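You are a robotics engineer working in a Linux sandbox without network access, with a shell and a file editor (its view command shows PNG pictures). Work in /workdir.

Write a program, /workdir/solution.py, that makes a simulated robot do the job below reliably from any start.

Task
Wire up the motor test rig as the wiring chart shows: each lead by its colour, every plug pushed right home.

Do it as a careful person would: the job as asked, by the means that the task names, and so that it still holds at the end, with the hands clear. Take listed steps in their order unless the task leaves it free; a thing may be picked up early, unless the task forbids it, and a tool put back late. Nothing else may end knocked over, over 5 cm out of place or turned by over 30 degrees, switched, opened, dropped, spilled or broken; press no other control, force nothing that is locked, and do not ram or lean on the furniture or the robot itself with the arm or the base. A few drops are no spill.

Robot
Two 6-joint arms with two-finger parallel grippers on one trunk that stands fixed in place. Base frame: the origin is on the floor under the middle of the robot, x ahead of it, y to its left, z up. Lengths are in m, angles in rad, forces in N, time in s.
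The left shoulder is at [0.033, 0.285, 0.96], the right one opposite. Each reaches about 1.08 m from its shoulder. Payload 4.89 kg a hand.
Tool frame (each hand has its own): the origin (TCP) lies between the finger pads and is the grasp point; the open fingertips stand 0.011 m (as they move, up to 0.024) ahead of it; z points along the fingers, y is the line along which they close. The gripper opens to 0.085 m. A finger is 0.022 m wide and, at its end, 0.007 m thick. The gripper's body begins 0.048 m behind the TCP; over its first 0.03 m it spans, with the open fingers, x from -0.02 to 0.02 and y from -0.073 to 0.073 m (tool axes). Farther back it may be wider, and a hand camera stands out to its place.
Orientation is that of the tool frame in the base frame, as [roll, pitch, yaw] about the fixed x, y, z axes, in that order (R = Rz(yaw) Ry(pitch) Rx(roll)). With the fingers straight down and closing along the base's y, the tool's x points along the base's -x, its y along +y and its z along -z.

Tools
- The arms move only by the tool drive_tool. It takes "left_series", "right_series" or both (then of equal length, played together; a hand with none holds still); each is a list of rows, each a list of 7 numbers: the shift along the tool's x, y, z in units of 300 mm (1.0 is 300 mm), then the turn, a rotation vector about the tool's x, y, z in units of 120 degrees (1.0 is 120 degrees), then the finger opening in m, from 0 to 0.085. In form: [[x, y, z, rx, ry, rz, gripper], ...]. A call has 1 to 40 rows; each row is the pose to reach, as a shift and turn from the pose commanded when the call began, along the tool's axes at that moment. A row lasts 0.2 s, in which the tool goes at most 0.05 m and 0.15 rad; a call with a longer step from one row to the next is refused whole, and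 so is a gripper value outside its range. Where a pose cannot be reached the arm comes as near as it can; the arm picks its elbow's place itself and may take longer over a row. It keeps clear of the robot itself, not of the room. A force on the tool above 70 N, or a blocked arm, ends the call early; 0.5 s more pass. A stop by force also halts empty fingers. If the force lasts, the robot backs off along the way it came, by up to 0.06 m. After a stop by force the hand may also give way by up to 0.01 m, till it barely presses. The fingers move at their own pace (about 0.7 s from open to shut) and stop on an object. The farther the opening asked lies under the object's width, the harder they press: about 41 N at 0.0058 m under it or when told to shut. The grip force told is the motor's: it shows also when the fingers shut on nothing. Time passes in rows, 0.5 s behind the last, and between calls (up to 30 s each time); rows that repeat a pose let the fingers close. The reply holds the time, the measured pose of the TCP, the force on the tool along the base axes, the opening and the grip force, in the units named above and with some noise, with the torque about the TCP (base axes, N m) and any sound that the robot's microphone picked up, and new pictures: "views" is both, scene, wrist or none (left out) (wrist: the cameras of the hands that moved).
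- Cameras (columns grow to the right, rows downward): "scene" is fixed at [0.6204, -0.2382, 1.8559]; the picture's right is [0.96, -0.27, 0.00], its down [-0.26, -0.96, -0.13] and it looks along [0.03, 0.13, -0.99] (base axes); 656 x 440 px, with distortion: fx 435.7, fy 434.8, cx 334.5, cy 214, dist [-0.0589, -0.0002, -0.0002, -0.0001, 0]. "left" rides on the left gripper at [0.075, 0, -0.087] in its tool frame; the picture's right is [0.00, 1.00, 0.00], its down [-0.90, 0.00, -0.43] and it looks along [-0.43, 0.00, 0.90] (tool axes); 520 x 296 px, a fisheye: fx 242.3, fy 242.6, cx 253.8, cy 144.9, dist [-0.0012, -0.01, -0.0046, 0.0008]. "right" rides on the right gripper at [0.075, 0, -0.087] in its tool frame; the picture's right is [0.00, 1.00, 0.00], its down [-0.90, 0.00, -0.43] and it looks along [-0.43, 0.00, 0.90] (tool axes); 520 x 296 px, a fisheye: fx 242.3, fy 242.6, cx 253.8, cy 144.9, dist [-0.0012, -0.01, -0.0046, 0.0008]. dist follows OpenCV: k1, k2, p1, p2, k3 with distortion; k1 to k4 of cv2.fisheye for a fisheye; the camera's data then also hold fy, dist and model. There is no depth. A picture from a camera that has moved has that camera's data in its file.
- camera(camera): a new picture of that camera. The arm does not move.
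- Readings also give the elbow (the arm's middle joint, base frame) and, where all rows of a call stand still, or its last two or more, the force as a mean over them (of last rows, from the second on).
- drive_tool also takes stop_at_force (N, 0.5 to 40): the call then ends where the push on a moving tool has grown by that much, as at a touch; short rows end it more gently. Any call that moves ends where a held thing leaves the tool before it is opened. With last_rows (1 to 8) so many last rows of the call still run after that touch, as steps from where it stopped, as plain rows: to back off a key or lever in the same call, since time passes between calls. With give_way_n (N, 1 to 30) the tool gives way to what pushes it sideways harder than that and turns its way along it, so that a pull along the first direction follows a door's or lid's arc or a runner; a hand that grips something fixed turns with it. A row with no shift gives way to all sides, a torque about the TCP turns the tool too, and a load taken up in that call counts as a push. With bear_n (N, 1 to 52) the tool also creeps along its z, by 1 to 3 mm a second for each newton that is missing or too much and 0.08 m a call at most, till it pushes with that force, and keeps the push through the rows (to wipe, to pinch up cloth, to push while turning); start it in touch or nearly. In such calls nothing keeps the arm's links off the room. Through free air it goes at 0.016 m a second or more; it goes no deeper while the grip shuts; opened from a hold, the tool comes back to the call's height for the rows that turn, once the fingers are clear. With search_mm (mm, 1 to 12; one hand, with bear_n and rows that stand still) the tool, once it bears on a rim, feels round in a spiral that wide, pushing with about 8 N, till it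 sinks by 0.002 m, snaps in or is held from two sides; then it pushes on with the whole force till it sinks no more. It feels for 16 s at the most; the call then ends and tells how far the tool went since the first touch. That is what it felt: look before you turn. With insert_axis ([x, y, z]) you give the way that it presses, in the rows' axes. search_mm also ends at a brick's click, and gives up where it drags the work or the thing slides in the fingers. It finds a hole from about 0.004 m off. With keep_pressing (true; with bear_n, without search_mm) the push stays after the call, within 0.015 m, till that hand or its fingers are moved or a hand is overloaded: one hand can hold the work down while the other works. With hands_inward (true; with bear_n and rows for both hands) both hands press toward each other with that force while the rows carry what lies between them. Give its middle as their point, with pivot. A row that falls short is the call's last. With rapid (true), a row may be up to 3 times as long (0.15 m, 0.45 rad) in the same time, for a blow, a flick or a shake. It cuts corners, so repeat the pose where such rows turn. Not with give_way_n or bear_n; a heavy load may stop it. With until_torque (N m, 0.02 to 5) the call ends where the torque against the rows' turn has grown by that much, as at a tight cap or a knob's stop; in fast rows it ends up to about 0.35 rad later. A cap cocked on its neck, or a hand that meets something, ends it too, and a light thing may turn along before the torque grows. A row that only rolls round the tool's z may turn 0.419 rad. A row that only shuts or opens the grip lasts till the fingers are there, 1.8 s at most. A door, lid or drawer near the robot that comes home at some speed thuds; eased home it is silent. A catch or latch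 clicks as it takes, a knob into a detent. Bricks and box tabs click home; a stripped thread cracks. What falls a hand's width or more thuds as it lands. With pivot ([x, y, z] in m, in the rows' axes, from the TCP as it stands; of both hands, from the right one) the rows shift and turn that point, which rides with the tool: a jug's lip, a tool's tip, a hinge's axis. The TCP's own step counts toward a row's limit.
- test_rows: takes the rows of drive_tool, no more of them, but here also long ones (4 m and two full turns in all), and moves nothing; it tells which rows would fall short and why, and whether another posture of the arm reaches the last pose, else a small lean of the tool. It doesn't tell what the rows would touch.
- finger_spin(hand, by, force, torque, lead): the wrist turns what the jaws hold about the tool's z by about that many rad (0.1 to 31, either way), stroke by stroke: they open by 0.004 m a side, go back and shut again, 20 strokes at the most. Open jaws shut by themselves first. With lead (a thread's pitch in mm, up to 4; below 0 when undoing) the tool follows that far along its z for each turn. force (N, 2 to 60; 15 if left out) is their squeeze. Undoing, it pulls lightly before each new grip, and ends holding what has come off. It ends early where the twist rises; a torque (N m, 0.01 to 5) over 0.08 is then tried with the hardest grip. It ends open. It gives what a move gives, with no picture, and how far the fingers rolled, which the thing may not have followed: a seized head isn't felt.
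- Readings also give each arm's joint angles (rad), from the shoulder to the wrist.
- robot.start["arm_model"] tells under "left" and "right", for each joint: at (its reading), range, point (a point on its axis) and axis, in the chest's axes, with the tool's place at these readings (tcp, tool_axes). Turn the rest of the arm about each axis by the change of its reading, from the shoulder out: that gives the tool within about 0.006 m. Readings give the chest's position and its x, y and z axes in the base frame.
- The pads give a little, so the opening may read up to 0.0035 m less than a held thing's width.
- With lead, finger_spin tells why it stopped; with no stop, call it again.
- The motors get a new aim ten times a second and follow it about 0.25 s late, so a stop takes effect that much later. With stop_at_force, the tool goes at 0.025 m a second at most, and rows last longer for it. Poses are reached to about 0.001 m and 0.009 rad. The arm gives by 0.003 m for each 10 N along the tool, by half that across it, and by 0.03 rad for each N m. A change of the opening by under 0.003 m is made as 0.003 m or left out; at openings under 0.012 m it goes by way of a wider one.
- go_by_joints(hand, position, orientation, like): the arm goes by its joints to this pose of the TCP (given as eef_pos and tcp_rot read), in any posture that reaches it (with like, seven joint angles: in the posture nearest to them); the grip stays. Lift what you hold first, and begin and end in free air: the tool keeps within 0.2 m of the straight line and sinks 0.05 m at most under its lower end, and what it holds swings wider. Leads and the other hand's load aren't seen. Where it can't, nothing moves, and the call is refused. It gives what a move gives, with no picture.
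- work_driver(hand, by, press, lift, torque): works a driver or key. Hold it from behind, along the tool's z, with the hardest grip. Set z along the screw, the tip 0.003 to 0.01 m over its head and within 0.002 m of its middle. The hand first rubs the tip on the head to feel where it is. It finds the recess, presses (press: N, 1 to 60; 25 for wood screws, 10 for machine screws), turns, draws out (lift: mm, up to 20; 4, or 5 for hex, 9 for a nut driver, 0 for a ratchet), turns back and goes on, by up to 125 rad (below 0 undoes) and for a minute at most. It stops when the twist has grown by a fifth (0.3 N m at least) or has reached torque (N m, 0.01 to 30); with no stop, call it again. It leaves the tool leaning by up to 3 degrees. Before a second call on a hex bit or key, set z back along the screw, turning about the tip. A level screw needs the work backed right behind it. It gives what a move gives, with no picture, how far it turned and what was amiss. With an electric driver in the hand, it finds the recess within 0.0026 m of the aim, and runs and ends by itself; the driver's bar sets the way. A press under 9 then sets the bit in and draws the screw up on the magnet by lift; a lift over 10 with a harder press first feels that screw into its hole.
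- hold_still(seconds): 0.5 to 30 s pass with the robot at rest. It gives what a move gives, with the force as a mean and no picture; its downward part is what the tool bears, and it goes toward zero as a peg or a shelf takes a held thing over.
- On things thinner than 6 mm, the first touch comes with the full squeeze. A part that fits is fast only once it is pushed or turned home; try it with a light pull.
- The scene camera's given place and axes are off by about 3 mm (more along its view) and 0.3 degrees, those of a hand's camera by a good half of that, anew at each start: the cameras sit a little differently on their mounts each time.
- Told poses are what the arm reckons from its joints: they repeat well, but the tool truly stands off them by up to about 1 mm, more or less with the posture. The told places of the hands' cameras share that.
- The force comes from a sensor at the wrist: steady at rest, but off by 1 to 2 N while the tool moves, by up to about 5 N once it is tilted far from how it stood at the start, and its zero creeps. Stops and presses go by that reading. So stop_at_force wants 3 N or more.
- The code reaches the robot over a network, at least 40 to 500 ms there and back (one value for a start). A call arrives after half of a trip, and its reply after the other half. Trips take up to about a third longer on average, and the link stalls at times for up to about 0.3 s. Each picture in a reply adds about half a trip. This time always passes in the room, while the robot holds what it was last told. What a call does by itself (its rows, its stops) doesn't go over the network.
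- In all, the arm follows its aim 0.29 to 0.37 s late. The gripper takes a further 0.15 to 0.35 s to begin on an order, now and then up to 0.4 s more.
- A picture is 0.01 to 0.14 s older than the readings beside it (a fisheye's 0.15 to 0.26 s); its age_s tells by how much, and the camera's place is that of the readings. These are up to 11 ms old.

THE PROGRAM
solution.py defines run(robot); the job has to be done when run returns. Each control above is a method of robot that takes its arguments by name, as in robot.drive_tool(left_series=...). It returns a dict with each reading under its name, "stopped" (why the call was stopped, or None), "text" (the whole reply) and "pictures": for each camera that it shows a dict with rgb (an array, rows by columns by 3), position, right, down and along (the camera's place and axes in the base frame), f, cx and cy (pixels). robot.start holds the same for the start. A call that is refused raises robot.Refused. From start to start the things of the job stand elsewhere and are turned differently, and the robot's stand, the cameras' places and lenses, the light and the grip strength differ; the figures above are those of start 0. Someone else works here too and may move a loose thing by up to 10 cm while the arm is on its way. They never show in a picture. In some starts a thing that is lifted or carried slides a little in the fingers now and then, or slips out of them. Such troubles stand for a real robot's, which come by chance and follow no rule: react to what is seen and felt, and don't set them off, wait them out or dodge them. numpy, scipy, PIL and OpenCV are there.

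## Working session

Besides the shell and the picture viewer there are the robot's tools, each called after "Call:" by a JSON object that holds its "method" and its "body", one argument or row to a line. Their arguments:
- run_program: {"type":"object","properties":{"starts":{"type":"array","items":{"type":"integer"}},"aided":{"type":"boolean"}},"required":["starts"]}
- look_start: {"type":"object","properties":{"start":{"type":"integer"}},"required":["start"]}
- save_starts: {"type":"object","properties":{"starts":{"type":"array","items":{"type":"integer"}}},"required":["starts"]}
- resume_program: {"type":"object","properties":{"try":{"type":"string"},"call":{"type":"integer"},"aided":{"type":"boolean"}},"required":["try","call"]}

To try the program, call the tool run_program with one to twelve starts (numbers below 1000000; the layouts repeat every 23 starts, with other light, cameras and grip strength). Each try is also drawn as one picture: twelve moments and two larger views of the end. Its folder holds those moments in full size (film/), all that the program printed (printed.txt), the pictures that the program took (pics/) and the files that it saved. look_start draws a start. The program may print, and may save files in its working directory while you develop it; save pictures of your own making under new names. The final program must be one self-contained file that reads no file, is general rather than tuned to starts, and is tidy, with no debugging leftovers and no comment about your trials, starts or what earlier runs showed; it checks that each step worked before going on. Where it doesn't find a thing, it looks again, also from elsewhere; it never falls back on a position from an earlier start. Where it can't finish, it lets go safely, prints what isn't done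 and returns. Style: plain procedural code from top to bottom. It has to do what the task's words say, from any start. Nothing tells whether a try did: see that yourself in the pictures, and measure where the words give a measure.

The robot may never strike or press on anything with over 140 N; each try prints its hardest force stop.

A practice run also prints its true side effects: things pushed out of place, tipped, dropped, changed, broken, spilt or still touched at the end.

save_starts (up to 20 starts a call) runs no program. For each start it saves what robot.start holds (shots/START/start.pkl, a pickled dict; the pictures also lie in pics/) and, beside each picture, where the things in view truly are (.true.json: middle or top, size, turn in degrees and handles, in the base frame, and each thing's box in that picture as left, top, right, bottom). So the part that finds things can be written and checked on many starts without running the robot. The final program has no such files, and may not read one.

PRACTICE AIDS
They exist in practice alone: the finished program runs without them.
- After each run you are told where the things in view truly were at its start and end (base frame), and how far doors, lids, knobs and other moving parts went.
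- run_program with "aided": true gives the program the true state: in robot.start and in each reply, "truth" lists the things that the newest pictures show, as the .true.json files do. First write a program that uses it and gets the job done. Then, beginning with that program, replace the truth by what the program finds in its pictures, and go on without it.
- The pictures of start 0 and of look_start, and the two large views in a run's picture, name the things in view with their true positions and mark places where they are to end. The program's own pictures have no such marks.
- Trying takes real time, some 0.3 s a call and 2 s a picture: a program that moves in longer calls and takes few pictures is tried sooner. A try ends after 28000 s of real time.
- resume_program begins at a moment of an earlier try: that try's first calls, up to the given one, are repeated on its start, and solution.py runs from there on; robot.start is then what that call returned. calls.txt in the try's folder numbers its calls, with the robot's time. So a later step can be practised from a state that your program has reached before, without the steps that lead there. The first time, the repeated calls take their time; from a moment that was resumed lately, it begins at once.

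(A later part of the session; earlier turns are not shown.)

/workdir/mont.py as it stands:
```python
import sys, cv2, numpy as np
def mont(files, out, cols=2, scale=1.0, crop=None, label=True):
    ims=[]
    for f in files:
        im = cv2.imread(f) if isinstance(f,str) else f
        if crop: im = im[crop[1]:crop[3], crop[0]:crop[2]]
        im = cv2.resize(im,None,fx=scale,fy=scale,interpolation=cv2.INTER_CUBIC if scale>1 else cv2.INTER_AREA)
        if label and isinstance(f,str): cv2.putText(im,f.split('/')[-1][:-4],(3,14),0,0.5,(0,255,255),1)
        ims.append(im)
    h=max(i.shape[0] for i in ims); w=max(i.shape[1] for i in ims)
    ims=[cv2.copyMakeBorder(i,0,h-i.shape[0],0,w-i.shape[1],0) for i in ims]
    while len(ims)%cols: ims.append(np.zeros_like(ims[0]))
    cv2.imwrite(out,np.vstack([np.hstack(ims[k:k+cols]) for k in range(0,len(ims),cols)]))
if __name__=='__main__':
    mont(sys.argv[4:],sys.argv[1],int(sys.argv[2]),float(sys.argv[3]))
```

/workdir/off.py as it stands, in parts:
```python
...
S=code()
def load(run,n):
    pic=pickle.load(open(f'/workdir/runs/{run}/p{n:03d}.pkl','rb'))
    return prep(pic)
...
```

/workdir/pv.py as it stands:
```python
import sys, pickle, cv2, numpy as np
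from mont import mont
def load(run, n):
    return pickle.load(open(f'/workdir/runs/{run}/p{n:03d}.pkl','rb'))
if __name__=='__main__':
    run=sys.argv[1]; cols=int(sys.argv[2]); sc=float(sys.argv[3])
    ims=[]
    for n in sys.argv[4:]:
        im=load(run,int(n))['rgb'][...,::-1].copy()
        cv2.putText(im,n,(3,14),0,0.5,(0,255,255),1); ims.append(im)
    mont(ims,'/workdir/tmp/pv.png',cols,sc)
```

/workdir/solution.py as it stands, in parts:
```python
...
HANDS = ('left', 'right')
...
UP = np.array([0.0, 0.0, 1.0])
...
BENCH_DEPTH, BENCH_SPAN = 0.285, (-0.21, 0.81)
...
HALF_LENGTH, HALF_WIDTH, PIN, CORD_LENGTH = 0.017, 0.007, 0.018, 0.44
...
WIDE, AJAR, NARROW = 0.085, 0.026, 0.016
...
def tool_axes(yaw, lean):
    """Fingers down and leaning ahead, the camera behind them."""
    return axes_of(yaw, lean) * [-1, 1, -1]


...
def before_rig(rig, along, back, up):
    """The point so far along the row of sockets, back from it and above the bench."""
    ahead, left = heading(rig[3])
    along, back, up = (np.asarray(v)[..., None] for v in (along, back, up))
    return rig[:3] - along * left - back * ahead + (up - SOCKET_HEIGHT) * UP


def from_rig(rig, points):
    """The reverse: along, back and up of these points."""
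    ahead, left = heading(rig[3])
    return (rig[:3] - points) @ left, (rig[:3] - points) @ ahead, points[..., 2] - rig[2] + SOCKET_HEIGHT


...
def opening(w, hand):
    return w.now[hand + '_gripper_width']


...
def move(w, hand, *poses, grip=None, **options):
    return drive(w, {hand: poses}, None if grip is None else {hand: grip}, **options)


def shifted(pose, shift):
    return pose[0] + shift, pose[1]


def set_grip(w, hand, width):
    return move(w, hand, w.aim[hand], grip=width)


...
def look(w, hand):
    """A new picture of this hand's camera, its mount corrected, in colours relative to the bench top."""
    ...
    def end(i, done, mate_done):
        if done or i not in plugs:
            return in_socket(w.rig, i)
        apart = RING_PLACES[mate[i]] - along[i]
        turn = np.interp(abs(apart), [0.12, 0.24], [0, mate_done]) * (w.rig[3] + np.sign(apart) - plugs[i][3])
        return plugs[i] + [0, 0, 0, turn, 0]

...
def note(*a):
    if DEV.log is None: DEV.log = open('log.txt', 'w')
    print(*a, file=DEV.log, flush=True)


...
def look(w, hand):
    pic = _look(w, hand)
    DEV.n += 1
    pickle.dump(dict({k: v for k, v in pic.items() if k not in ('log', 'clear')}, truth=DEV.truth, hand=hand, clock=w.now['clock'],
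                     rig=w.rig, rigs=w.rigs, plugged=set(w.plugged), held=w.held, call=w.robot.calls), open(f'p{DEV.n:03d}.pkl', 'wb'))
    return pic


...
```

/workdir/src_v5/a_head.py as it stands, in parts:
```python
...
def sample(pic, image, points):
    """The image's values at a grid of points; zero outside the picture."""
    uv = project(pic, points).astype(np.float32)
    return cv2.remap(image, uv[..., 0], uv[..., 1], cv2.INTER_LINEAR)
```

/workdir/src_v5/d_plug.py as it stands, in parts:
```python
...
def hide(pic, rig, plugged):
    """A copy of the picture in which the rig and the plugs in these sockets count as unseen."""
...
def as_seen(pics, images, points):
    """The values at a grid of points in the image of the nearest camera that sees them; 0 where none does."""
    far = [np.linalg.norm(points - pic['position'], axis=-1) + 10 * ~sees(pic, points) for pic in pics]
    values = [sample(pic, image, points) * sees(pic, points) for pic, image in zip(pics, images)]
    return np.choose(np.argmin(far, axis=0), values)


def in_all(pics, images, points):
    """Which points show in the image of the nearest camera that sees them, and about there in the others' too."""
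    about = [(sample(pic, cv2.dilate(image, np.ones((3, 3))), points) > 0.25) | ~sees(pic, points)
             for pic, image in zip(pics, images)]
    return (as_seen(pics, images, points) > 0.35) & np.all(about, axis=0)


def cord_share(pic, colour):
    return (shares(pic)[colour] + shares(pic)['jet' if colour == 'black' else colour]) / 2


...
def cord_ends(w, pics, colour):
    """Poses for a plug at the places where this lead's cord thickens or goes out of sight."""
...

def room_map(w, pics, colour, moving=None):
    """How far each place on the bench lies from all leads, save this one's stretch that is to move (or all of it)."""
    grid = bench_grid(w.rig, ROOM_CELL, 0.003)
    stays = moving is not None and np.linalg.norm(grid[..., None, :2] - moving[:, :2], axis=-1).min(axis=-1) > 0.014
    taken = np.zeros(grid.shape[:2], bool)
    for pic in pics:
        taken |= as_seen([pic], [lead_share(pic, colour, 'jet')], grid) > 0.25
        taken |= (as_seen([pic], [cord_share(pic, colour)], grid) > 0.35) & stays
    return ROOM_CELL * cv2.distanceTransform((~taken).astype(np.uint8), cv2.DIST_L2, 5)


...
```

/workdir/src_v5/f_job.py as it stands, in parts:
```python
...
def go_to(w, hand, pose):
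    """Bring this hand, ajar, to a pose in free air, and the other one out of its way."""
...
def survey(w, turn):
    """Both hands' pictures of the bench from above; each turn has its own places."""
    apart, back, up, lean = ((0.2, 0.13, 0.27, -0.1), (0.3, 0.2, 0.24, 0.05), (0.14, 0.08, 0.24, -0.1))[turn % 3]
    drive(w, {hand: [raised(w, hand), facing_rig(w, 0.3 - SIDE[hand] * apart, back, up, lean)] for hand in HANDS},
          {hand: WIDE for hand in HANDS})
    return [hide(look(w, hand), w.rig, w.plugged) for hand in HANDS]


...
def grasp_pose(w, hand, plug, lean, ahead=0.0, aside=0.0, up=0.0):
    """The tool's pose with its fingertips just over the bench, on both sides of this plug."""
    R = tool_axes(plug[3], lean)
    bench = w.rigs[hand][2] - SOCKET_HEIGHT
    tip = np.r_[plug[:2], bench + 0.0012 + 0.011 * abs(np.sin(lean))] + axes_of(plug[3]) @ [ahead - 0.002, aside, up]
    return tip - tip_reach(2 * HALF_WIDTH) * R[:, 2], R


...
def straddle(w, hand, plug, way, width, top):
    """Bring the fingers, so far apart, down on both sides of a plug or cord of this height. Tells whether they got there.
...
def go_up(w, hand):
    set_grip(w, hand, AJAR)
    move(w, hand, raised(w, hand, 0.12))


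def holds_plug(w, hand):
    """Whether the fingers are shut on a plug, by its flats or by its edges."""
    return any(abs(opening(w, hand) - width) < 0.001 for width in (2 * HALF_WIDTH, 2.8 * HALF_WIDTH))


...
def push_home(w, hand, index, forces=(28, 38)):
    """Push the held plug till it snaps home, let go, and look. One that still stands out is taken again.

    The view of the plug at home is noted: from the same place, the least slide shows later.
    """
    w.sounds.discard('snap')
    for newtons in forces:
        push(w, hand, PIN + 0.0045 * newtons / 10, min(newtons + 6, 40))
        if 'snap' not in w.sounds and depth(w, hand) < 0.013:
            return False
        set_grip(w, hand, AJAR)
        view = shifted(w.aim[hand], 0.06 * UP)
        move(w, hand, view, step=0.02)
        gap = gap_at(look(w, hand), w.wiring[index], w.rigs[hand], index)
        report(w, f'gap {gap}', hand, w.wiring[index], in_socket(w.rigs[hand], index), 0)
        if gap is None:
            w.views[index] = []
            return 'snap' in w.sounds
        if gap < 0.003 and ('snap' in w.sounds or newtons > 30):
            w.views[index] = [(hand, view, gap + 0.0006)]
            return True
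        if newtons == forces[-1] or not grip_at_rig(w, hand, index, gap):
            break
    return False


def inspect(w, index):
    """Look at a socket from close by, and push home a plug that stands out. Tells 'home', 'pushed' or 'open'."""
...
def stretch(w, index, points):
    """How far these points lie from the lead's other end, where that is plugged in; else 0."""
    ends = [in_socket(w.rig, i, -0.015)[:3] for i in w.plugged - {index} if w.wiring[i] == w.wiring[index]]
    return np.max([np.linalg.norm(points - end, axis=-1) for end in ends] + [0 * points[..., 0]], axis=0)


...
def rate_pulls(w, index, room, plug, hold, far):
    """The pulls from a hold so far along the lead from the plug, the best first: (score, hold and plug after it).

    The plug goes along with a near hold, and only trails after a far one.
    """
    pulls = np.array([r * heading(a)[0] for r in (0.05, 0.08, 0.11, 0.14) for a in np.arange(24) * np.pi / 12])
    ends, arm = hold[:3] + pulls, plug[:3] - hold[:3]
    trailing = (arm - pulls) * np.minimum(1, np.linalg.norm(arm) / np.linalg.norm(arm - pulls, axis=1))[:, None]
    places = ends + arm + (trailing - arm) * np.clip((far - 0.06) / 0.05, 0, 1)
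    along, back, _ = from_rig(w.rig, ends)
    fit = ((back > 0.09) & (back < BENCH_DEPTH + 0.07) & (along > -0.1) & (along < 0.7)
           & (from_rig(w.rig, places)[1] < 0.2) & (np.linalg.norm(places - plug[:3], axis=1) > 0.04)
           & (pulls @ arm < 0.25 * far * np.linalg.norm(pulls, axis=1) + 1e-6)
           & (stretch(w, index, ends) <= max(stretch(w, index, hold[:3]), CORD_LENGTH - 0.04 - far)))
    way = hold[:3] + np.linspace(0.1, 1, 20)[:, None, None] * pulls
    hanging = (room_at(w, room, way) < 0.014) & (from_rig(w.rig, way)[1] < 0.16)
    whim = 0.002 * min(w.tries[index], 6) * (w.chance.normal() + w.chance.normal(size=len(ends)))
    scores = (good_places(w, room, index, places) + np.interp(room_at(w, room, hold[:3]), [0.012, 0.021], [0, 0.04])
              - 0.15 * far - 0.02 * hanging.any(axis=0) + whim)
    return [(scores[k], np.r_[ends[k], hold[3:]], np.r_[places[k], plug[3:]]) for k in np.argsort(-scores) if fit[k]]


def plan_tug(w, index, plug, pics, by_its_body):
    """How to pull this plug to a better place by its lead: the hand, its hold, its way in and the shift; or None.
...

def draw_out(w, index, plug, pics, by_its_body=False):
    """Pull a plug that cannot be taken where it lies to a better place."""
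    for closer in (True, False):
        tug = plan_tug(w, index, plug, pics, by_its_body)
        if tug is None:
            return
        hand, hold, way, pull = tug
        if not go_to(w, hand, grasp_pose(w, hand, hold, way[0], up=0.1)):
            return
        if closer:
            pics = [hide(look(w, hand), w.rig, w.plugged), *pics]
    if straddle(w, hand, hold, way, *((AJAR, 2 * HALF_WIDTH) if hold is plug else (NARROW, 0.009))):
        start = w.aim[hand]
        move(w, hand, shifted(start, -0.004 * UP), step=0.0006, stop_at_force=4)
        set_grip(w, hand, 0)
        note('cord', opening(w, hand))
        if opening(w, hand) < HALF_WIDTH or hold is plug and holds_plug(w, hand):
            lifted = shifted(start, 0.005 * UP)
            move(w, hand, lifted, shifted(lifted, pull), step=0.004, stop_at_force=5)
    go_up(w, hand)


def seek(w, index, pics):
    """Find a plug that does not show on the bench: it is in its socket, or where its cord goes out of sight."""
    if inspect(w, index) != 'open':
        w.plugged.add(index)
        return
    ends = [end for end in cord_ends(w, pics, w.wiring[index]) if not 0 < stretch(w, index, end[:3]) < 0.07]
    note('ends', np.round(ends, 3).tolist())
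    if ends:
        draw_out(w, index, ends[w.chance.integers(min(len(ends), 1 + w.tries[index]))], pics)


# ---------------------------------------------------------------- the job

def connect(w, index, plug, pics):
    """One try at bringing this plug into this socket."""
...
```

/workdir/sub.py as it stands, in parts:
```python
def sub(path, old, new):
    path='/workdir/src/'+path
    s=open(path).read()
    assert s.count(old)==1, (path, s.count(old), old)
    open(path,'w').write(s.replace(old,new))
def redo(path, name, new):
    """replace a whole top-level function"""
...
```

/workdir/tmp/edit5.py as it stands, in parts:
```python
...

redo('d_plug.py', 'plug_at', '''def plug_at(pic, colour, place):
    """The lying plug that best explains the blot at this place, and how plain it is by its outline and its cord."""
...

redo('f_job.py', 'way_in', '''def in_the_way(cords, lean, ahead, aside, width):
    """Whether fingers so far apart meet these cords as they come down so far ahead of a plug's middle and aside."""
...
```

View /workdir/tmp/pv.png

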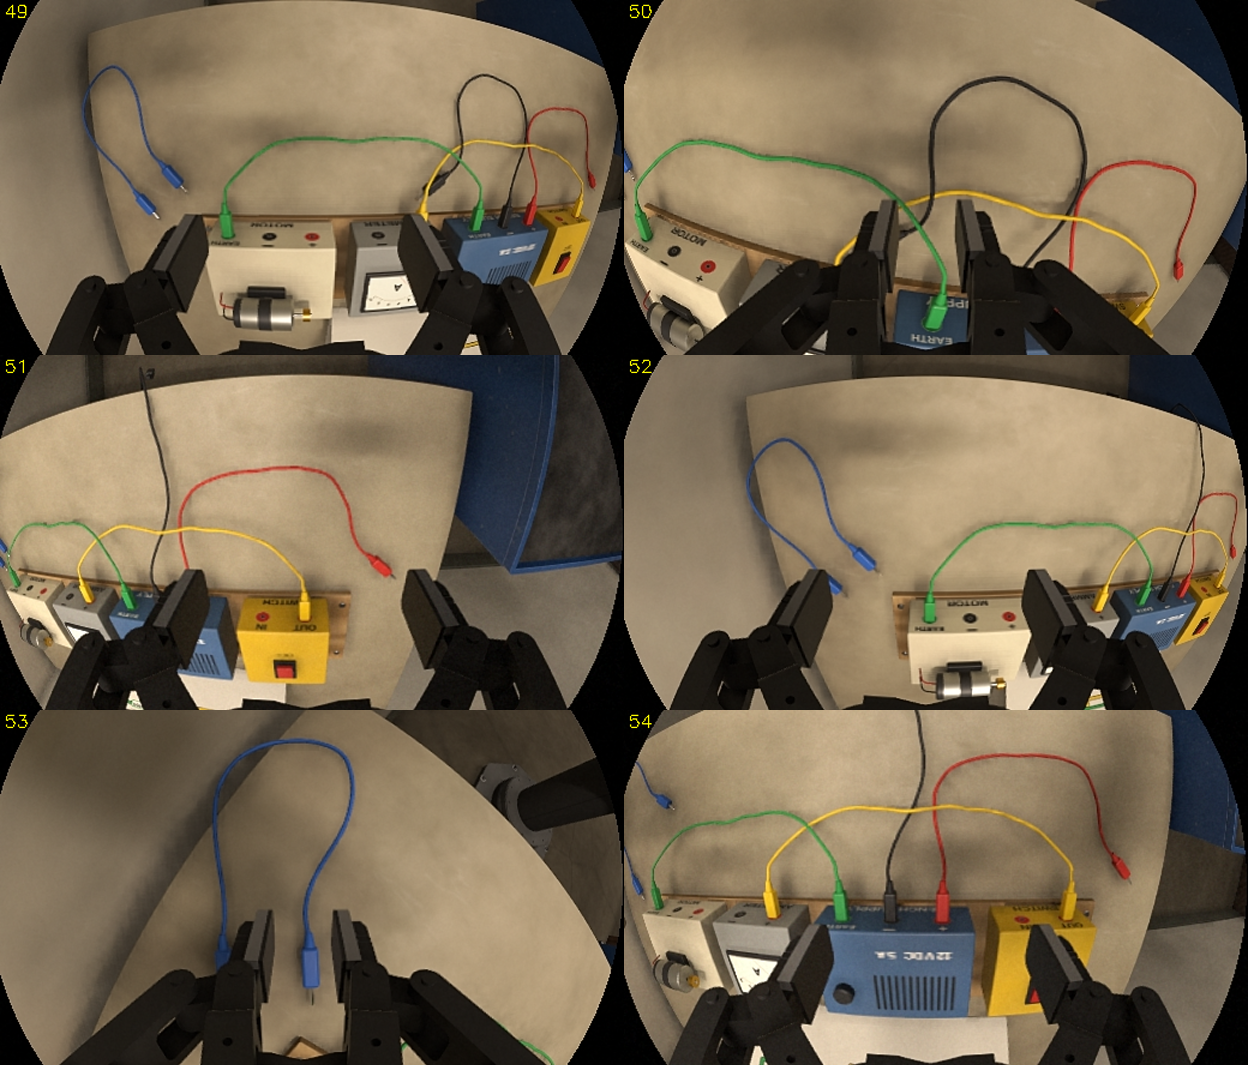

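```bash
cd /workdir && cat off.py t36.py t38.py | head -120
```

```text
"""offline helpers: load saved pictures into the form look() gives"""
import pickle, importlib.util, numpy as np, cv2, glob, types
def code():
    src=''.join(open(f).read() for f in sorted(glob.glob('/workdir/src/[a-y]_*.py')))
    m=types.ModuleType('S'); exec(compile(src,'S','exec'),m.__dict__); return m
S=code()
def load(run,n):
    pic=pickle.load(open(f'/workdir/runs/{run}/p{n:03d}.pkl','rb'))
    return prep(pic)
def prep(pic):
    rgb=pic['rgb'].astype(np.float32)+4
    rows,columns=rgb.shape[:2]
    pic['log']=np.log(rgb/np.median(rgb[:int(0.57*rows),columns//6:-columns//6].reshape(-1,3),axis=0))
    pic['clear']=S.past_the_fingers(pic)
    return pic
def truths(pic,colour=None):
    out=[]
    for t in pic['truth']:
        if t['name'].endswith('plug') and (colour is None or t['name'].startswith(colour)):
            yaw=np.radians(t.get('yaw',0)+90)
            out.append((t['name'].split()[0],np.r_[np.array(t['centre'])-0.009*S.axes_of(yaw)[:,0],S.wrap(yaw),0],t))
    return out
def zoom(pic,p,r=45,k=6):
    u,v=S.project(pic,p).round().astype(int)
    im=cv2.copyMakeBorder(pic['rgb'][...,::-1].copy(),200,200,200,200,0)[v-r+200:v+r+200,u-r+200:u+r+200]
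    return cv2.resize(im,None,fx=k,fy=k,interpolation=cv2.INTER_CUBIC),(lambda uv:((uv-[u-r,v-r]+0.5)*k).round().astype(np.int32))
def draw(im,f,pic,plug,col=(255,0,255)):
    A=S.axes_of(*plug[3:])
    for part in (S.BODY,S.SLEEVE):
        cv2.polylines(im,[cv2.convexHull(f(S.project(pic,plug[:3]+part@A.T)))],True,col,1)
    cv2.polylines(im,[f(S.project(pic,plug[:3]+np.outer([.016,.036],A[:,0])))],False,col,1)
def old(s,name,hand):
    import data
    from scipy.spatial.transform import Rotation
    d=data.survey(s,name); pic=dict(d['pictures'][hand])
    u,_,vt=np.linalg.svd([pic['right'],pic['down'],pic['along']]); pic['axes']=u@vt
    pic['tool']=np.array(d[hand+'_eef_pos']),Rotation.from_euler('xyz',d[hand+'_tcp_rot']).as_matrix(); pic['width']=d[hand+'_gripper_width']
    pic['position']=np.array(pic['position'])
    return prep(pic)
RIGS=pickle.load(open('/workdir/rigs.pkl','rb'))
"""true plug places at each round's survey"""
import re,glob,pickle,numpy as np
from off import S,truths
def rounds(run):
    d=f'/workdir/runs/{run}'
    t=open(d+'/log.txt').read(); R=re.split(r'^(?=ROUND)',t,flags=re.M)
    pics=[pickle.load(open(f,'rb')) for f in sorted(glob.glob(d+'/p[0-9]*.pkl'))]
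    out=[]
    for k,r in enumerate(R[1:]):
        c=int(re.findall(r'^      c(\d+) ',R[k],flags=re.M)[-1])
        ps=[p for p in pics if c<p['call']<=c+2]
        T=[]
        for p in ps:
            for col,pl,t in truths(p):
                if not any(c2==col and np.linalg.norm(pl[:3]-q[:3])<0.003 for c2,q in T): T.append((col,pl))
        out.append(dict(log=r,T=T,rig=ps[0]['rig'],plugged=ps[0]['plugged'],n=[i+1 for i,p in enumerate(pics) if c<p['call']<=c+2]))
    return out
def ab(rig,p):
    a,b,_=S.from_rig(rig,p[:3]); return np.array([a,b,p[3]])
if __name__=='__main__':
    A={}
    for d in sorted(glob.glob('/workdir/runs/01[0-9]_*')):
        run=d.split('/')[-1]
        try: A[run]=rounds(run)
        except Exception as e: print(run,e)
    pickle.dump(A,open('/workdir/tmp/rounds.pkl','wb'))
from t36 import *
A=pickle.load(open('/workdir/tmp/rounds.pkl','rb'))
W='yellow red red black green yellow blue blue black green'.split()
np.set_printoptions(precision=2,suppress=True,linewidth=200)
print('TUGS  plug -> after | hold -> end | rigid err, trailer err')
for run,R in A.items():
    if not run.startswith('012'): continue
    for r,nx in zip(R,R[1:]):
        m=re.search(r'socket (\d) (\w+) \[(.*?)\]',r['log'])
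        if not m or '\ncord ' not in r['log']: continue
        i=int(m[1]); p=np.array(m[3].split(),float)
        g=re.findall(r'tug (\w+) (\S+) \[(.*?)\] \[(.*?)\] after \[(.*?)\]',r['log'])[-1]
        hold,end,after=[np.array(x.split(),float) for x in g[2:]]
        b=[q for c,q in r['T'] if c==W[i] and q[2]<0.78]; a=[q for c,q in nx['T'] if c==W[i] and q[2]<0.78]
        if not a or not b: continue
        b.sort(key=lambda q:np.linalg.norm(q[:2]-p[:2]))
        if len(b)==2 and len(a)==2:
            a.sort(key=lambda q:-np.linalg.norm(q[:2]-b[1][:2]))
        b,a=b[0],a[0]
        L=np.linalg.norm(hold[:2]-b[:2]); q=b[:2].copy()
        for h in np.linspace(hold[:2],end[:2],30):
            d=np.linalg.norm(h-q)
            if d>L: q=h+(q-h)*L/d
        rig=r['rig']
        print(run[-3:],i,ab(rig,b),ab(rig,a),'|',ab(rig,hold),ab(rig,end),'| L %.3f moved %.3f rigid %.3f trailer %.3f'%(L,np.linalg.norm(a[:2]-b[:2]),np.linalg.norm(a[:2]-after[:2]),np.linalg.norm(a[:2]-q)), re.search(r'cord (\S+)',r['log'])[1])
print('SWEEPS')
from collections import Counter
tot=Counter(); sw={}
for run,R in A.items():
    for r,nx in zip(R,R[1:]):
        m=re.search(r'socket (\d) (\w+) \[(.*?)\]',r['log'])
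        if not m: continue
        i=int(m[1])
        if i not in nx['plugged']: continue
        second=any(W[j]==W[i] for j in r['plugged']); tot[i,second]+=1
        for c,q in r['T']:
            if c==W[i] or q[2]>0.78: continue
            a=[x for c2,x in nx['T'] if c2==c and x[2]<0.78]
            if len(a)<len([1 for c2,x in r['T'] if c2==c and x[2]<0.78]): continue
            x=min(a,key=lambda x:np.linalg.norm(x[:2]-q[:2]))
            if np.linalg.norm(x[:2]-q[:2])>0.015: sw.setdefault((i,second),[]).append((c,ab(r['rig'],q),ab(r['rig'],x)))
for k in sorted(tot):
    print(k,tot[k],len(sw.get(k,[])),*[f'{c[:3]}{a}>{b}' for c,a,b in sw.get(k,[])[:4]])
```

```bash
cd /workdir && sed -i 's#01\[0-9\]_\*#0[1-9][0-9]_*#' t36.py && python3 t36.py && sed -i "s/if not run.startswith('012'): continue/if not run.startswith(tuple(__import__('sys').argv[1:])): continue/" t38.py && python3 t38.py 012 015 | sed -n '1,/SWEEPS/p' | cut -c1-170
```

```text
TUGS  plug -> after | hold -> end | rigid err, trailer err
118 0 [0.1  0.08 0.87] [0.1  0.14 0.94] | [0.15 0.14 0.24] [ 0.11  0.21 -0.26] | L 0.076 moved 0.057 rigid 0.001 trailer 0.016 0.0032
118 4 [ 0.55  0.08 -1.12] [0.45 0.13 0.28] | [ 0.44  0.14 -0.14] [0.44 0.25 0.36] | L 0.128 moved 0.112 rigid 0.057 trailer 0.049 0.0032
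118 4 [0.45 0.13 0.28] [0.33 0.23 1.54] | [0.47 0.2  0.15] [ 0.36  0.22 -0.13] | L 0.064 moved 0.154 rigid 0.077 trailer 0.092 0.0023
122 0 [0.13 0.08 0.91] [0.16 0.1  1.03] | [ 0.3   0.2  -1.25] [ 0.35  0.2  -1.25] | L 0.202 moved 0.034 rigid 0.033 trailer 0.010 0.0022
122 9 [ 0.42  0.05 -0.75] [ 0.38  0.07 -0.47] | [0.33 0.21 1.49] [0.25 0.23 1.49] | L 0.176 moved 0.036 rigid 0.042 trailer 0.033 0.0022
123 3 [0.33 0.07 0.24] [0.34 0.07 0.24] | [0.3  0.25 1.05] [0.41 0.25 0.78] | L 0.179 moved 0.002 rigid 0.156 trailer 0.014 0.0032
123 3 [0.33 0.09 0.73] [0.33 0.09 0.77] | [0.44 0.22 0.19] [0.41 0.25 0.19] | L 0.171 moved 0.005 rigid 0.053 trailer 0.007 0.0032
123 9 [ 0.38  0.08 -0.17] [0.37 0.11 0.02] | [ 0.38  0.22 -0.95] [ 0.34  0.25 -0.75] | L 0.143 moved 0.032 rigid 0.064 trailer 0.007 0.0029
123 9 [ 0.36  0.1  -0.12] [ 0.35  0.09 -0.28] | [ 0.34  0.24 -1.42] [ 0.29  0.24 -1.42] | L 0.146 moved 0.010 rigid 0.039 trailer 0.021 0.0032
123 9 [ 0.35  0.09 -0.28] [0.35 0.11 0.19] | [0.26 0.23 1.23] [0.21 0.23 1.23] | L 0.166 moved 0.016 rigid 0.049 trailer 0.022 0.0032
123 9 [0.35 0.11 0.19] [0.35 0.13 0.59] | [ 0.38  0.21 -0.01] [ 0.46  0.23 -0.01] | L 0.105 moved 0.019 rigid 0.086 trailer 0.045 0.0032
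123 8 [ 0.32  0.07 -0.72] [ 0.32  0.07 -0.66] | [0.19 0.2  0.07] [0.25 0.25 0.07] | L 0.179 moved 0.003 rigid 0.086 trailer 0.016 0.0032
123 9 [0.35 0.13 0.59] [0.35 0.13 0.61] | [0.42 0.22 0.07] [ 0.47  0.22 -0.43] | L 0.115 moved 0.000 rigid 0.105 trailer 0.035 0.0032
123 8 [ 0.33  0.09 -0.4 ] [ 0.34  0.15 -0.24] | [0.32 0.19 0.27] [0.42 0.24 0.27] | L 0.095 moved 0.062 rigid 0.080 trailer 0.022 0.0032
123 8 [ 0.34  0.15 -0.24] [ 0.33  0.15 -0.72] | [ 0.34  0.27 -0.41] [ 0.29  0.25 -0.22] | L 0.115 moved 0.012 rigid 0.059 trailer 0.012 0.0032
123 8 [ 0.33  0.15 -0.72] [ 0.33  0.15 -0.26] | [ 0.29  0.24 -0.15] [0.34 0.25 0.35] | L 0.099 moved 0.007 rigid 0.005 trailer 0.006 0.0032
123 8 [ 0.33  0.15 -0.26] [ 0.33  0.15 -0.63] | [0.21 0.23 0.17] [0.18 0.2  0.17] | L 0.144 moved 0.008 rigid 0.043 trailer 0.014 0.0032
123 8 [ 0.33  0.15 -0.63] [ 0.33  0.16 -0.23] | [ 0.29  0.24 -0.19] [0.34 0.25 0.31] | L 0.094 moved 0.008 rigid 0.003 trailer 0.006 0.0032
123 8 [ 0.33  0.16 -0.23] [ 0.33  0.12 -0.58] | [0.26 0.28 1.16] [0.23 0.25 1.42] | L 0.146 moved 0.034 rigid 0.068 trailer 0.034 0.0032
123 3 [ 0.32  0.08 -0.82] [ 0.3   0.15 -0.7 ] | [0.18 0.21 0.23] [0.16 0.25 0.23] | L 0.194 moved 0.079 rigid 0.032 trailer 0.044 0.0032
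123 9 [0.35 0.12 0.4 ] [0.36 0.13 0.59] | [ 0.38  0.23 -0.48] [ 0.43  0.25 -0.84] | L 0.123 moved 0.023 rigid 0.077 trailer 0.015 0.0032
124 7 [0.7  0.07 0.35] [0.64 0.12 0.09] | [0.74 0.14 0.89] [0.64 0.19 0.89] | L 0.075 moved 0.074 rigid 0.036 trailer 0.045 0.0029
124 7 [ 0.62  0.1  -0.07] [ 0.57  0.16 -0.28] | [ 0.58  0.19 -0.77] [ 0.52  0.25 -0.62] | L 0.103 moved 0.077 rigid 0.015 trailer 0.014 0.0032
125 6 [ 0.56  0.08 -0.45] [ 0.53  0.11 -0.75] | [0.51 0.25 1.18] [0.46 0.25 1.63] | L 0.179 moved 0.042 rigid 0.104 trailer 0.022 0.0029
125 6 [ 0.53  0.11 -0.75] [ 0.45  0.15 -0.94] | [0.41 0.21 0.28] [0.35 0.25 0.78] | L 0.156 moved 0.090 rigid 0.071 trailer 0.018 0.0029
125 6 [ 0.45  0.15 -0.94] [ 0.36  0.14 -1.13] | [ 0.35  0.2  -1.02] [ 0.25  0.17 -1.02] | L 0.112 moved 0.097 rigid 0.019 trailer 0.027 0.0024
125 6 [0.37 0.12 0.19] [0.39 0.1  0.77] | [ 0.47  0.24 -0.68] [ 0.51  0.17 -0.68] | L 0.151 moved 0.035 rigid 0.045 trailer 0.035 0.0033
125 9 [ 0.36  0.09 -0.21] [ 0.39  0.16 -0.52] | [0.35 0.15 0.11] [0.39 0.22 0.34] | L 0.055 moved 0.071 rigid 0.008 trailer 0.024 0.0029
128 3 [0.27 0.07 0.99] [0.24 0.13 1.19] | [0.31 0.1  0.79] [0.27 0.17 0.29] | L 0.049 moved 0.069 rigid 0.011 trailer 0.040 0.0027
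128 0 [0.15 0.08 0.77] [0.07 0.16 1.24] | [0.18 0.11 0.61] [0.1  0.19 0.11] | L 0.046 moved 0.115 rigid 0.026 trailer 0.058 0.0023
128 0 [0.07 0.16 1.29] [0.16 0.14 0.98] | [0.16 0.21 0.87] [0.24 0.21 0.37] | L 0.098 moved 0.093 rigid 0.030 trailer 0.049 0.0031
128 7 [ 0.65  0.09 -0.98] [ 0.56  0.15 -0.7 ] | [ 0.61  0.12 -0.79] [ 0.53  0.19 -0.29] | L 0.045 moved 0.113 rigid 0.001 trailer 0.015 0.0023
130 0 [0.09 0.09 1.01] [0.1  0.13 1.01] | [0.13 0.12 0.89] [0.12 0.17 0.39] | L 0.048 moved 0.034 rigid 0.001 trailer 0.015 0.0023
132 5 [ 0.27  0.05 -0.59] [ 0.23  0.2  -1.48] | [ 0.22  0.15 -0.46] [ 0.19  0.25 -0.46] | L 0.103 moved 0.157 rigid 0.048 trailer 0.050 0.0023
132 7 [ 0.67  0.06 -0.98] [ 0.61  0.14 -0.65] | [ 0.61  0.12 -0.38] [0.59 0.22 0.12] | L 0.084 moved 0.105 rigid 0.005 trailer 0.010 0.0032
133 3 [0.32 0.07 0.84] [0.37 0.09 0.94] | [0.39 0.18 0.59] [0.43 0.2  0.09] | L 0.133 moved 0.051 rigid 0.070 trailer 0.024 0.0029
133 1 [-0.11  0.05  0.82] [-0.08  0.15  1.08] | [-0.1   0.05  0.84] [-0.08  0.16  0.34] | L 0.004 moved 0.108 rigid 0.005 trailer 0.001 0.0141
133 6 [0.69 0.06 0.68] [0.68 0.09 0.09] | [0.75 0.21 0.55] [0.68 0.25 0.55] | L 0.154 moved 0.030 rigid 0.058 trailer 0.014 0.0024
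135 6 [ 0.6   0.09 -1.06] [ 0.49  0.12 -0.49] | [0.48 0.17 0.09] [0.4  0.25 0.09] | L 0.149 moved 0.120 rigid 0.068 trailer 0.046 0.002
135 6 [ 0.49  0.12 -0.49] [0.5  0.18 0.05] | [ 0.45  0.17 -0.96] [ 0.49  0.24 -0.47] | L 0.066 moved 0.059 rigid 0.003 trailer 0.016 0.0029
136 4 [ 0.39  0.15 -0.42] [ 0.28  0.15 -0.16] | [ 0.36  0.2  -0.92] [ 0.25  0.2  -0.47] | L 0.064 moved 0.106 rigid 0.032 trailer 0.050 0.0027
136 4 [ 0.28  0.15 -0.17] [ 0.28  0.15 -0.49] | [ 0.25  0.25 -0.28] [ 0.2   0.24 -0.12] | L 0.114 moved 0.010 rigid 0.064 trailer 0.003 0.0027
136 8 [ 0.32  0.08 -0.86] [ 0.32  0.16 -0.72] | [ 0.27  0.13 -0.47] [0.3  0.24 0.03] | L 0.077 moved 0.084 rigid 0.008 trailer 0.022 0.0024
141 0 [0.1  0.08 0.86] [0.11 0.12 1.03] | [0.18 0.19 0.86] [0.18 0.24 0.86] | L 0.133 moved 0.045 rigid 0.010 trailer 0.011 0.0033
145 9 [ 0.41  0.05 -0.68] [ 0.36  0.11 -0.1 ] | [ 0.38  0.2  -0.94] [ 0.28  0.25 -0.94] | L 0.151 moved 0.079 rigid 0.022 trailer 0.029 0.0032
145 9 [ 0.35  0.11 -0.09] [0.35 0.11 0.61] | [ 0.37  0.22 -0.2 ] [ 0.5   0.18 -0.2 ] | L 0.111 moved 0.005 rigid 0.054 trailer 0.054 0.0032
146 5 [ 0.27  0.05 -0.59] [ 0.2   0.21 -1.52] | [ 0.22  0.15 -0.64] [ 0.15  0.27 -0.64] | L 0.115 moved 0.177 rigid 0.040 trailer 0.040 0.002
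148 2 [-0.03  0.09  1.08] [0.07 0.15 0.82] | [0.11 0.14 0.01] [0.18 0.26 0.01] | L 0.149 moved 0.115 rigid 0.020 trailer 0.012 0.0031
151 7 [ 0.65  0.09 -0.98] [ 0.57  0.16 -0.99] | [ 0.61  0.11 -0.86] [ 0.53  0.19 -0.86] | L 0.045 moved 0.110 rigid 0.003 trailer 0.007 0.0025
155 5 [ 0.27  0.05 -0.51] [ 0.25  0.2  -1.61] | [ 0.23  0.13 -0.38] [ 0.21  0.24 -0.38] | L 0.091 moved 0.156 rigid 0.054 trailer 0.054 0.0014
155 7 [ 0.67  0.06 -0.93] [ 0.57  0.15 -0.93] | [ 0.62  0.11 -0.37] [ 0.52  0.21 -0.37] | L 0.074 moved 0.140 rigid 0.003 trailer 0.004 0.0029
156 0 [0.16 0.06 0.72] [0.23 0.15 1.22] | [0.22 0.2  1.  ] [0.36 0.24 1.  ] | L 0.152 moved 0.116 rigid 0.016 trailer 0.004 0.0032
156 8 [ 0.32  0.05 -0.77] [ 0.27  0.31 -1.68] | [0.29 0.15 0.18] [0.36 0.27 0.18] | L 0.103 moved 0.259 rigid 0.151 trailer 0.144 0.002
156 6 [0.69 0.06 0.68] [0.59 0.16 1.06] | [0.72 0.1  0.7 ] [0.62 0.2  0.7 ] | L 0.046 moved 0.142 rigid 0.003 trailer 0.060 0.002
156 1 [-0.1   0.05  0.84] [-0.03  0.13  0.91] | [-0.07  0.08  0.72] [0.01 0.16 0.72] | L 0.048 moved 0.110 rigid 0.002 trailer 0.003 0.0024
156 7 [ 0.72  0.03 -0.87] [ 0.62  0.13 -0.82] | [ 0.66  0.09 -0.76] [ 0.56  0.18 -0.76] | L 0.085 moved 0.139 rigid 0.002 trailer 0.001 0.0024
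158 6 [ 0.6   0.09 -1.06] [ 0.48  0.15 -0.35] | [ 0.47  0.16 -0.  ] [ 0.4   0.29 -0.  ] | L 0.150 moved 0.133 rigid 0.041 trailer 0.031 0.0023
SWEEPS
```

```bash
cd /workdir && cat tmp/exp.py tmp/mk.sh sub.py; sed -n '262,274p' runs/015_start156/calls.txt | cut -c1-150; grep -n "^rig" runs/015_start156/log.txt
```

```text
def wire_up(w):
    w.plugged = set(PLUGGED)
    pics = survey(w, 0)
    waiting = open_sockets(w)
    plugs = pair_up(w, {colour: loose_plugs(pics, colour, w.rig) for colour in {w.wiring[i] for i in waiting}})
    connect(w, SOCKET, plugs[SOCKET], pics)
    survey(w, 0)
mk () 
{ 
    ( cat src/[a-z]_*.py | sed "s/lifted = shifted(start, 0.095 \* UP)/lifted = shifted(start, $1 * UP)/; s/if not move(w, hand, lifted, over, near,/if not move(w, hand, lifted, shifted(over, $4 * UP), over, near,/";
    cat tmp/exp.py;
    echo "PLUGGED=$2";
    echo "SOCKET=$3" ) > solution.py
}
def sub(path, old, new):
    path='/workdir/src/'+path
    s=open(path).read()
    assert s.count(old)==1, (path, s.count(old), old)
    open(path,'w').write(s.replace(old,new))
def redo(path, name, new):
    """replace a whole top-level function"""
    import re
    path='/workdir/src/'+path
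    s=open(path).read()
    m=re.search(r'^def '+name+r'\(.*?(?=^def |^# ---|\Z)', s, re.S|re.M)
    assert m, name
    open(path,'w').write(s[:m.start()]+(new.strip('\n')+'\n\n\n' if new.strip() else '')+s[m.end():])
262 548.3 s camera
263 548.5 s camera
264 551.0 s drive_tool
265 551.1 s camera
266 551.3 s camera
267 554.6 s drive_tool
268 554.7 s camera
269 556.5 s drive_tool
270 556.6 s camera
271 558.5 s drive_tool
272 558.6 s camera
273 562.4 s drive_tool
274 563.8 s drive_tool
4:rig {'left': array([0.85980778, 0.19742219, 0.79218651, 0.00299721]), 'right': array([0.86109848, 0.19782106, 0.79318338, 0.00036719])} {'left': array([ 0.00020402, -0.00014036,  0.00104809]), 'right': array([ 0.00045783,  0.00075474, -0.00113016])}
```

```bash
cd /workdir && python3 - <<'E'
from sub import sub, redo
redo('f_job.py','draw_out','''
def pinch(w, hand, hold, way, width=NARROW, top=0.009):
    """Shut the very fingertips on a cord or plug that lies on the bench, and raise it a little."""
    if not straddle(w, hand, hold, way, width, top):
        return False
    start = w.aim[hand]
    move(w, hand, shifted(start, -0.004 * UP), step=0.0006, stop_at_force=4)
    set_grip(w, hand, 0)
    note('cord', opening(w, hand))
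    return ((opening(w, hand) < HALF_WIDTH or width > NARROW and holds_plug(w, hand))
            and move(w, hand, shifted(start, 0.005 * UP), step=0.004, hold=0, stop_at_force=5))


def draw_out(w, index, plug, pics, by_its_body=False):
    """Pull a plug that cannot be taken where it lies to a better place."""
    for closer in (True, False):
        tug = plan_tug(w, index, plug, pics, by_its_body)
        if tug is None:
            return
        hand, hold, way, pull = tug
        if not go_to(w, hand, grasp_pose(w, hand, hold, way[0], up=0.1)):
            return
        if closer:
            pics = [hide(look(w, hand), w.rig, w.plugged), *pics]
    if pinch(w, hand, hold, way, *((AJAR, 2 * HALF_WIDTH) if hold is plug else ())):
        move(w, hand, shifted(w.aim[hand], pull), step=0.004, stop_at_force=5)
    go_up(w, hand)


def haul_up(w, colour, hold):
    """Lift a lead that hangs over the bench's edge till its plug is clear of it, and lay it along the bench."""
    along = from_rig(w.rig, hold[:3])[0]
    hand, side = HANDS[int(along > 0.3)], 1 if along < 0.3 else -1
    if not go_to(w, hand, grasp_pose(w, hand, hold, 0, up=0.1)):
        return
    holds = [hold, *edge_crossings(w, [look(w, hand)], colour)]
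    hold = min(holds[1:] or holds, key=lambda other: np.linalg.norm(other[:3] - hold[:3]))
    note('haul', hold.round(3))
    if pinch(w, hand, hold, (0, 0, 0, False)):
        path = [(before_rig(w.rig, along + side * aside, back, up), tool_axes(w.rig[3] + side * yaw, 0))
                for aside, back, up, yaw in ((0, 0.21, 0.14, 0), (0.03, 0.13, 0.24, 0), (0.03, 0.13, 0.22, 1.7),
                                             (-0.06, 0.14, 0.04, 1.7))]
        if not move(w, hand, *path, step=0.01, stop_at_force=5):
            move(w, hand, path[-1], step=0.01, stop_at_force=5)
    go_up(w, hand)
''')
redo('f_job.py','seek','''
def seek(w, index, pics):
    """Find a plug that does not show on the bench: it is in its socket, or where its cord goes out of sight."""
    colour = w.wiring[index]
    crossings = edge_crossings(w, pics, colour)
    ends = [end for end in cord_ends(w, pics, colour) if not 0 < stretch(w, index, end[:3]) < 0.07]
    note('ends', np.round(ends, 3).tolist(), 'crossings', np.round(crossings, 3).tolist())
    if inspect(w, index) != 'open':
        w.plugged.add(index)
    elif len(crossings) % 2:
        haul_up(w, colour, crossings[w.chance.integers(len(crossings))])
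    elif ends:
        draw_out(w, index, ends[w.chance.integers(min(len(ends), 1 + w.tries[index]))], pics)
''')
sub('d_plug.py','def room_map(','''def edge_crossings(w, pics, colour):
    """Holds on this lead's cord wherever it runs on over the bench's front edge."""
    backs = BENCH_DEPTH - np.arange(0.02, 0.06, 0.002)
    grid = before_rig(w.rig, *np.meshgrid(np.arange(-0.1, 0.7, 0.002), backs), 0.003)
    own = in_all(pics, [cord_share(pic, colour) for pic in pics], grid)
    labels = cv2.connectedComponents(own.astype(np.uint8))[1]
    holds = []
    for label in set(labels[0]) & set(labels[-1]) - {0}:
        outer, inner = (grid[row, labels[row] == label].mean(axis=0) for row in (0, -1))
        holds.append(np.r_[(outer + inner) / 2 + 0.004 * UP, np.arctan2(*(inner - outer)[1::-1]), 0])
    return holds


def room_map(''')
sub('f_job.py','(back < BENCH_DEPTH + 0.07)','(back < BENCH_DEPTH + np.interp(w.tries[index], [1, 5], [-0.04, 0.04]))')
sub('f_job.py','- 0.15 * far - 0.02 * hanging.any(axis=0) + whim)','- 0.15 * far - 0.02 * hanging.any(axis=0) - 0.25 * np.maximum(back - 0.2, 0) + whim)')
sub('f_job.py',"""            w.views[index] = []
            return 'snap' in w.sounds
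""","""            w.views[index] = []
            return 'snap' in w.sounds or newtons > 30
""")
E
cat > tmp/exp.py <<'E'


def wire_up(w, _wire_up=wire_up):
    w.plugged = set(PLUGGED)
    global check_plugs, ROUNDS
    check_plugs = lambda w: None
    ROUNDS = 9
    _wire_up(w)
E
( cat src/[a-z]_*.py tmp/exp.py; echo "PLUGGED=[0,1,2,3,4,5,6,7,9]" ) > solution.py
cat > t41.py <<'E'
from off import *
import sys
for run,ns in (('015_start156',[(51,52),(88,89),(90,91),(92,93),(97,98),(107,108)]),('015_start149',[(13,14)])):
  for n in ns:
    pics=[load(run,k) for k in n]
    w=types.SimpleNamespace(rig=pics[0]['rig'])
    pics=[S.hide(p,w.rig,p['plugged']) for p in pics]
    print(n,{c:np.round(S.edge_crossings(w,pics,c),3).tolist() for c in S.COLOURS})
E
python3 t41.py
```

```text
(51, 52) {'red': [], 'yellow': [], 'black': [], 'green': [], 'blue': []}
(88, 89) {'red': [], 'yellow': [], 'black': [], 'green': [], 'blue': []}
(90, 91) {'red': [], 'yellow': [], 'black': [], 'green': [], 'blue': []}
(92, 93) {'red': [], 'yellow': [], 'black': [], 'green': [], 'blue': []}
(97, 98) {'red': [], 'yellow': [], 'black': [], 'green': [], 'blue': []}
(107, 108) {'red': [], 'yellow': [], 'black': [], 'green': [], 'blue': []}
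(13, 14) {'red': [], 'yellow': [], 'black': [], 'green': [], 'blue': []}
```

```bash
cd /workdir && cat > t42.py <<'E'
from off import *
run='015_start156'; out=[]
for n in [(51,52),(88,89),(90,91),(92,93)]:
    pics=[load(run,k) for k in n]
    w=types.SimpleNamespace(rig=pics[0]['rig'])
    pics=[S.hide(p,w.rig,p['plugged']) for p in pics]
    grid=S.before_rig(w.rig,*np.meshgrid(np.arange(-0.1,0.7,0.002),np.arange(0.1,0.32,0.002)),0.003)
    row=[S.sample(p,S.cord_share(p,'black')*p['clear']+0.1*p['clear'].astype(np.float32),grid) for p in pics]
    row.append(S.in_all(pics,[S.cord_share(p,'black') for p in pics],grid).astype(float))
    r=np.hstack(row); r[[62,82],::4]=0.5
    out.append(r)
cv2.imwrite('tmp/pv.png',np.clip(np.vstack(out)*255,0,255).astype(np.uint8))
E
python3 t42.py
```

```text
(no output)
```

View /workdir/tmp/pv.png

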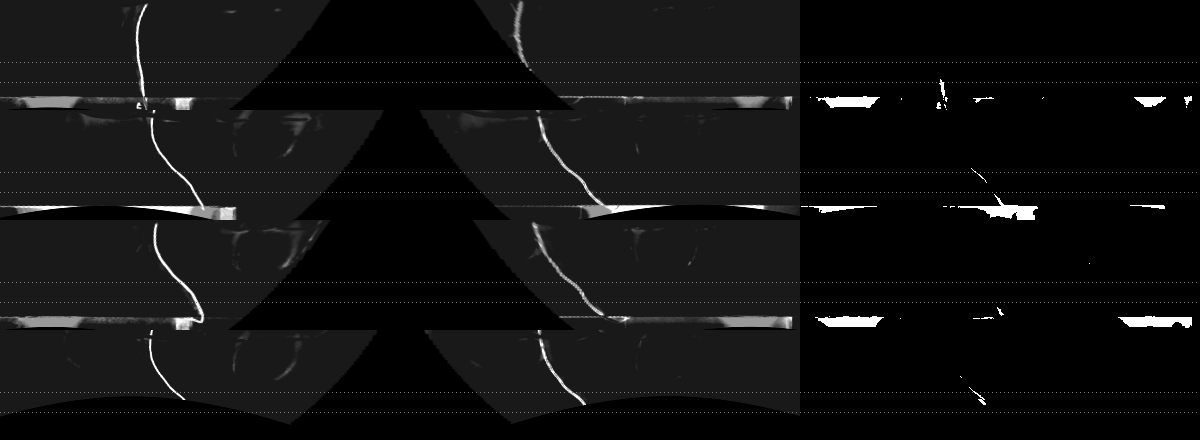

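```bash
cd /workdir && python3 - <<'E'
from sub import sub, redo
sub('d_plug.py','''    own = in_all(pics, [cord_share(pic, colour) for pic in pics], grid)
    labels =''','''    own = as_seen(pics, [cord_share(pic, colour) for pic in pics], grid) > 0.35
    labels =''')
redo('f_job.py','seek','''
def seek(w, index, pics):
    """Find a plug that does not show on the bench: it is in its socket, or where its cord goes out of sight."""
    if inspect(w, index) != 'open':
        w.plugged.add(index)
        return
    colour = w.wiring[index]
    pics = survey(w, w.tries[index] % 2)
    crossings = edge_crossings(w, pics, colour)
    ends = [end for end in cord_ends(w, pics, colour) if not 0 < stretch(w, index, end[:3]) < 0.07]
    note('ends', np.round(ends, 3).tolist(), 'crossings', np.round(crossings, 3).tolist())
    if len(crossings) % 2:
        haul_up(w, colour, crossings[w.chance.integers(len(crossings))])
    elif ends:
        draw_out(w, index, ends[w.chance.integers(min(len(ends), 1 + w.tries[index]))], pics)
''')
sub('f_job.py','seek(w, index, pics):','seek(w, index):')
sub('f_job.py','seek(w, index, pics)','seek(w, index)')
E
python3 t41.py; ( cat src/[a-z]_*.py tmp/exp.py; echo "PLUGGED=[0,1,2,3,4,5,6,7,9]" ) > solution.py
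```

```text
(51, 52) {'red': [], 'yellow': [], 'black': [[0.615, 0.017, 0.748, 0.107, 0.0]], 'green': [], 'blue': []}
(88, 89) {'red': [], 'yellow': [], 'black': [[0.615, -0.075, 0.748, 0.686, 0.0]], 'green': [], 'blue': []}
(90, 91) {'red': [], 'yellow': [], 'black': [[0.615, -0.082, 0.748, 0.637, 0.0]], 'green': [], 'blue': []}
(92, 93) {'red': [], 'yellow': [], 'black': [], 'green': [], 'blue': []}
(97, 98) {'red': [], 'yellow': [], 'black': [[0.615, -0.075, 0.748, 0.686, 0.0]], 'green': [], 'blue': []}
(107, 108) {'red': [], 'yellow': [], 'black': [], 'green': [], 'blue': []}
(13, 14) {'red': [], 'yellow': [], 'black': [], 'green': [], 'blue': []}
```

Call:
{"method": "resume_program", "body": {
  "try": "015_start156",
  "call": 266,
  "aided": true
}}

```text
start 156: the program ran to its end; ended at 565 s after 15 calls; force stops 0; side effects: none; picture: runs/016_start156/film.png
truly, at the start (base frame, m): red lead middle [0.689, 0.3, 0.743]; red plug middle [0.82, 0.311, 0.747], turned -101.0 degrees; red plug middle [0.806, 0.241, 0.747], turned -101.0 degrees; yellow lead middle [0.675, 0.024, 0.743]; yellow plug middle [0.805, 0.047, 0.747], turned -96.0 degrees; yellow plug middle [0.798, -0.025, 0.747], turned -96.0 degrees; black lead middle [0.672, -0.142, 0.743]; black plug middle [0.801, -0.117, 0.747], turned -95.0 degrees; black plug middle [0.795, -0.189, 0.747], turned -95.0 degrees; green lead middle [0.656, -0.343, 0.743]; green plug middle [0.761, -0.263, 0.747], turned -69.0 degrees; green plug middle [0.787, -0.33, 0.747], turned -69.0 degrees; blue lead middle [0.713, -0.582, 0.742]; blue plug middle [0.805, -0.483, 0.747], turned -51.0 degrees; blue plug middle [0.85, -0.539, 0.747], turned -51.0 degrees
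truly, at the end (base frame, m): red lead middle [0.731, 0.09, 0.762]; red plug middle [0.854, 0.142, 0.792], turned -90.0 degrees; red plug middle [0.854, 0.051, 0.792], turned -90.0 degrees; yellow lead middle [0.762, 0.022, 0.773]; yellow plug middle [0.854, 0.198, 0.792], turned -90.0 degrees; yellow plug middle [0.854, -0.152, 0.792], turned -90.0 degrees; black lead middle [0.643, 0.009, 0.73]; black plug middle [0.854, -0.005, 0.792], turned -90.0 degrees; black plug middle [0.565, -0.007, 0.561], turned -178.0 degrees; green lead middle [0.761, -0.231, 0.763]; green plug middle [0.854, -0.061, 0.792], turned -90.0 degrees; green plug middle [0.854, -0.401, 0.792], turned -90.0 degrees; blue lead middle [0.724, -0.236, 0.764]; blue plug middle [0.854, -0.208, 0.792], turned -90.0 degrees; blue plug middle [0.854, -0.293, 0.792], turned -90.0 degrees
truly, parts that move: radio tuning knob turns from 0 (shut) to 270 (open) degrees: 0 at the start, 0 to 0 on the way, 0 at the end
Nothing is wired: the rig was not found.
```

```bash
cd /workdir && cat runs/016_start156/log.txt | cut -c1-250; python3 pv.py 016_start156 2 1 1 2 3 4 5 6
```

```text
      c1 t553.7 l [0.66 0.2  1.  ] e[ 0.1 -0.1  0.5] r[ 4. -0. -6.] F[ 1. -0. -0.] w0.0852 r [ 0.66  -0.201  1.001] e[-0.3 -0.7  0.9] r[1. 2. 0.] F[ 1. -2.  3.] w0.0848 
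      c4 t556.3 l [0.551 0.3   1.1  ] e[ 0.9 -0.4  0.3] r[ 3.  2. -4.] F[-0. -1. -0.] w0.0852 r [ 0.551 -0.301  1.101] e[ 0.7 -0.7  1. ] r[-3.  8.  5.] F[ 0. -2.  2.] w0.0848 
      c7 t559.6 l [0.765 0.148 0.87 ] e[ 0.4 -0.   0. ] r[-0.  0. -2.] F[ 2. -1.  0.] w0.0852 r [ 0.761 -0.193  0.87 ] e[-1.  -0.3  0. ] r[-1.  5.  2.] F[ 1. -1.  2.] w0.0848 
      c10 t561.9 l [ 0.764 -0.012  0.87 ] e[ 0.1 -0.2 -0.1] r[-0.  0. -2.] F[ 1. -1.  0.] w0.0852 r [ 0.761 -0.352  0.87 ] e[-0.2 -0.   0. ] r[-1.  5.  4.] F[ 0. -2.  2.] w0.0848 
      c13 t564.7 l [0.72 0.17 1.02] e[ 0.3 -0.2 -0.1] r[-1. -0.  0.] F[ 1. -0. -0.] w0.0852 r [ 0.72 -0.17  1.02] e[-0.5  0.2  0.3] r[2. 5. 2.] F[-0. -1.  1.] w0.0848 
real time 979
```

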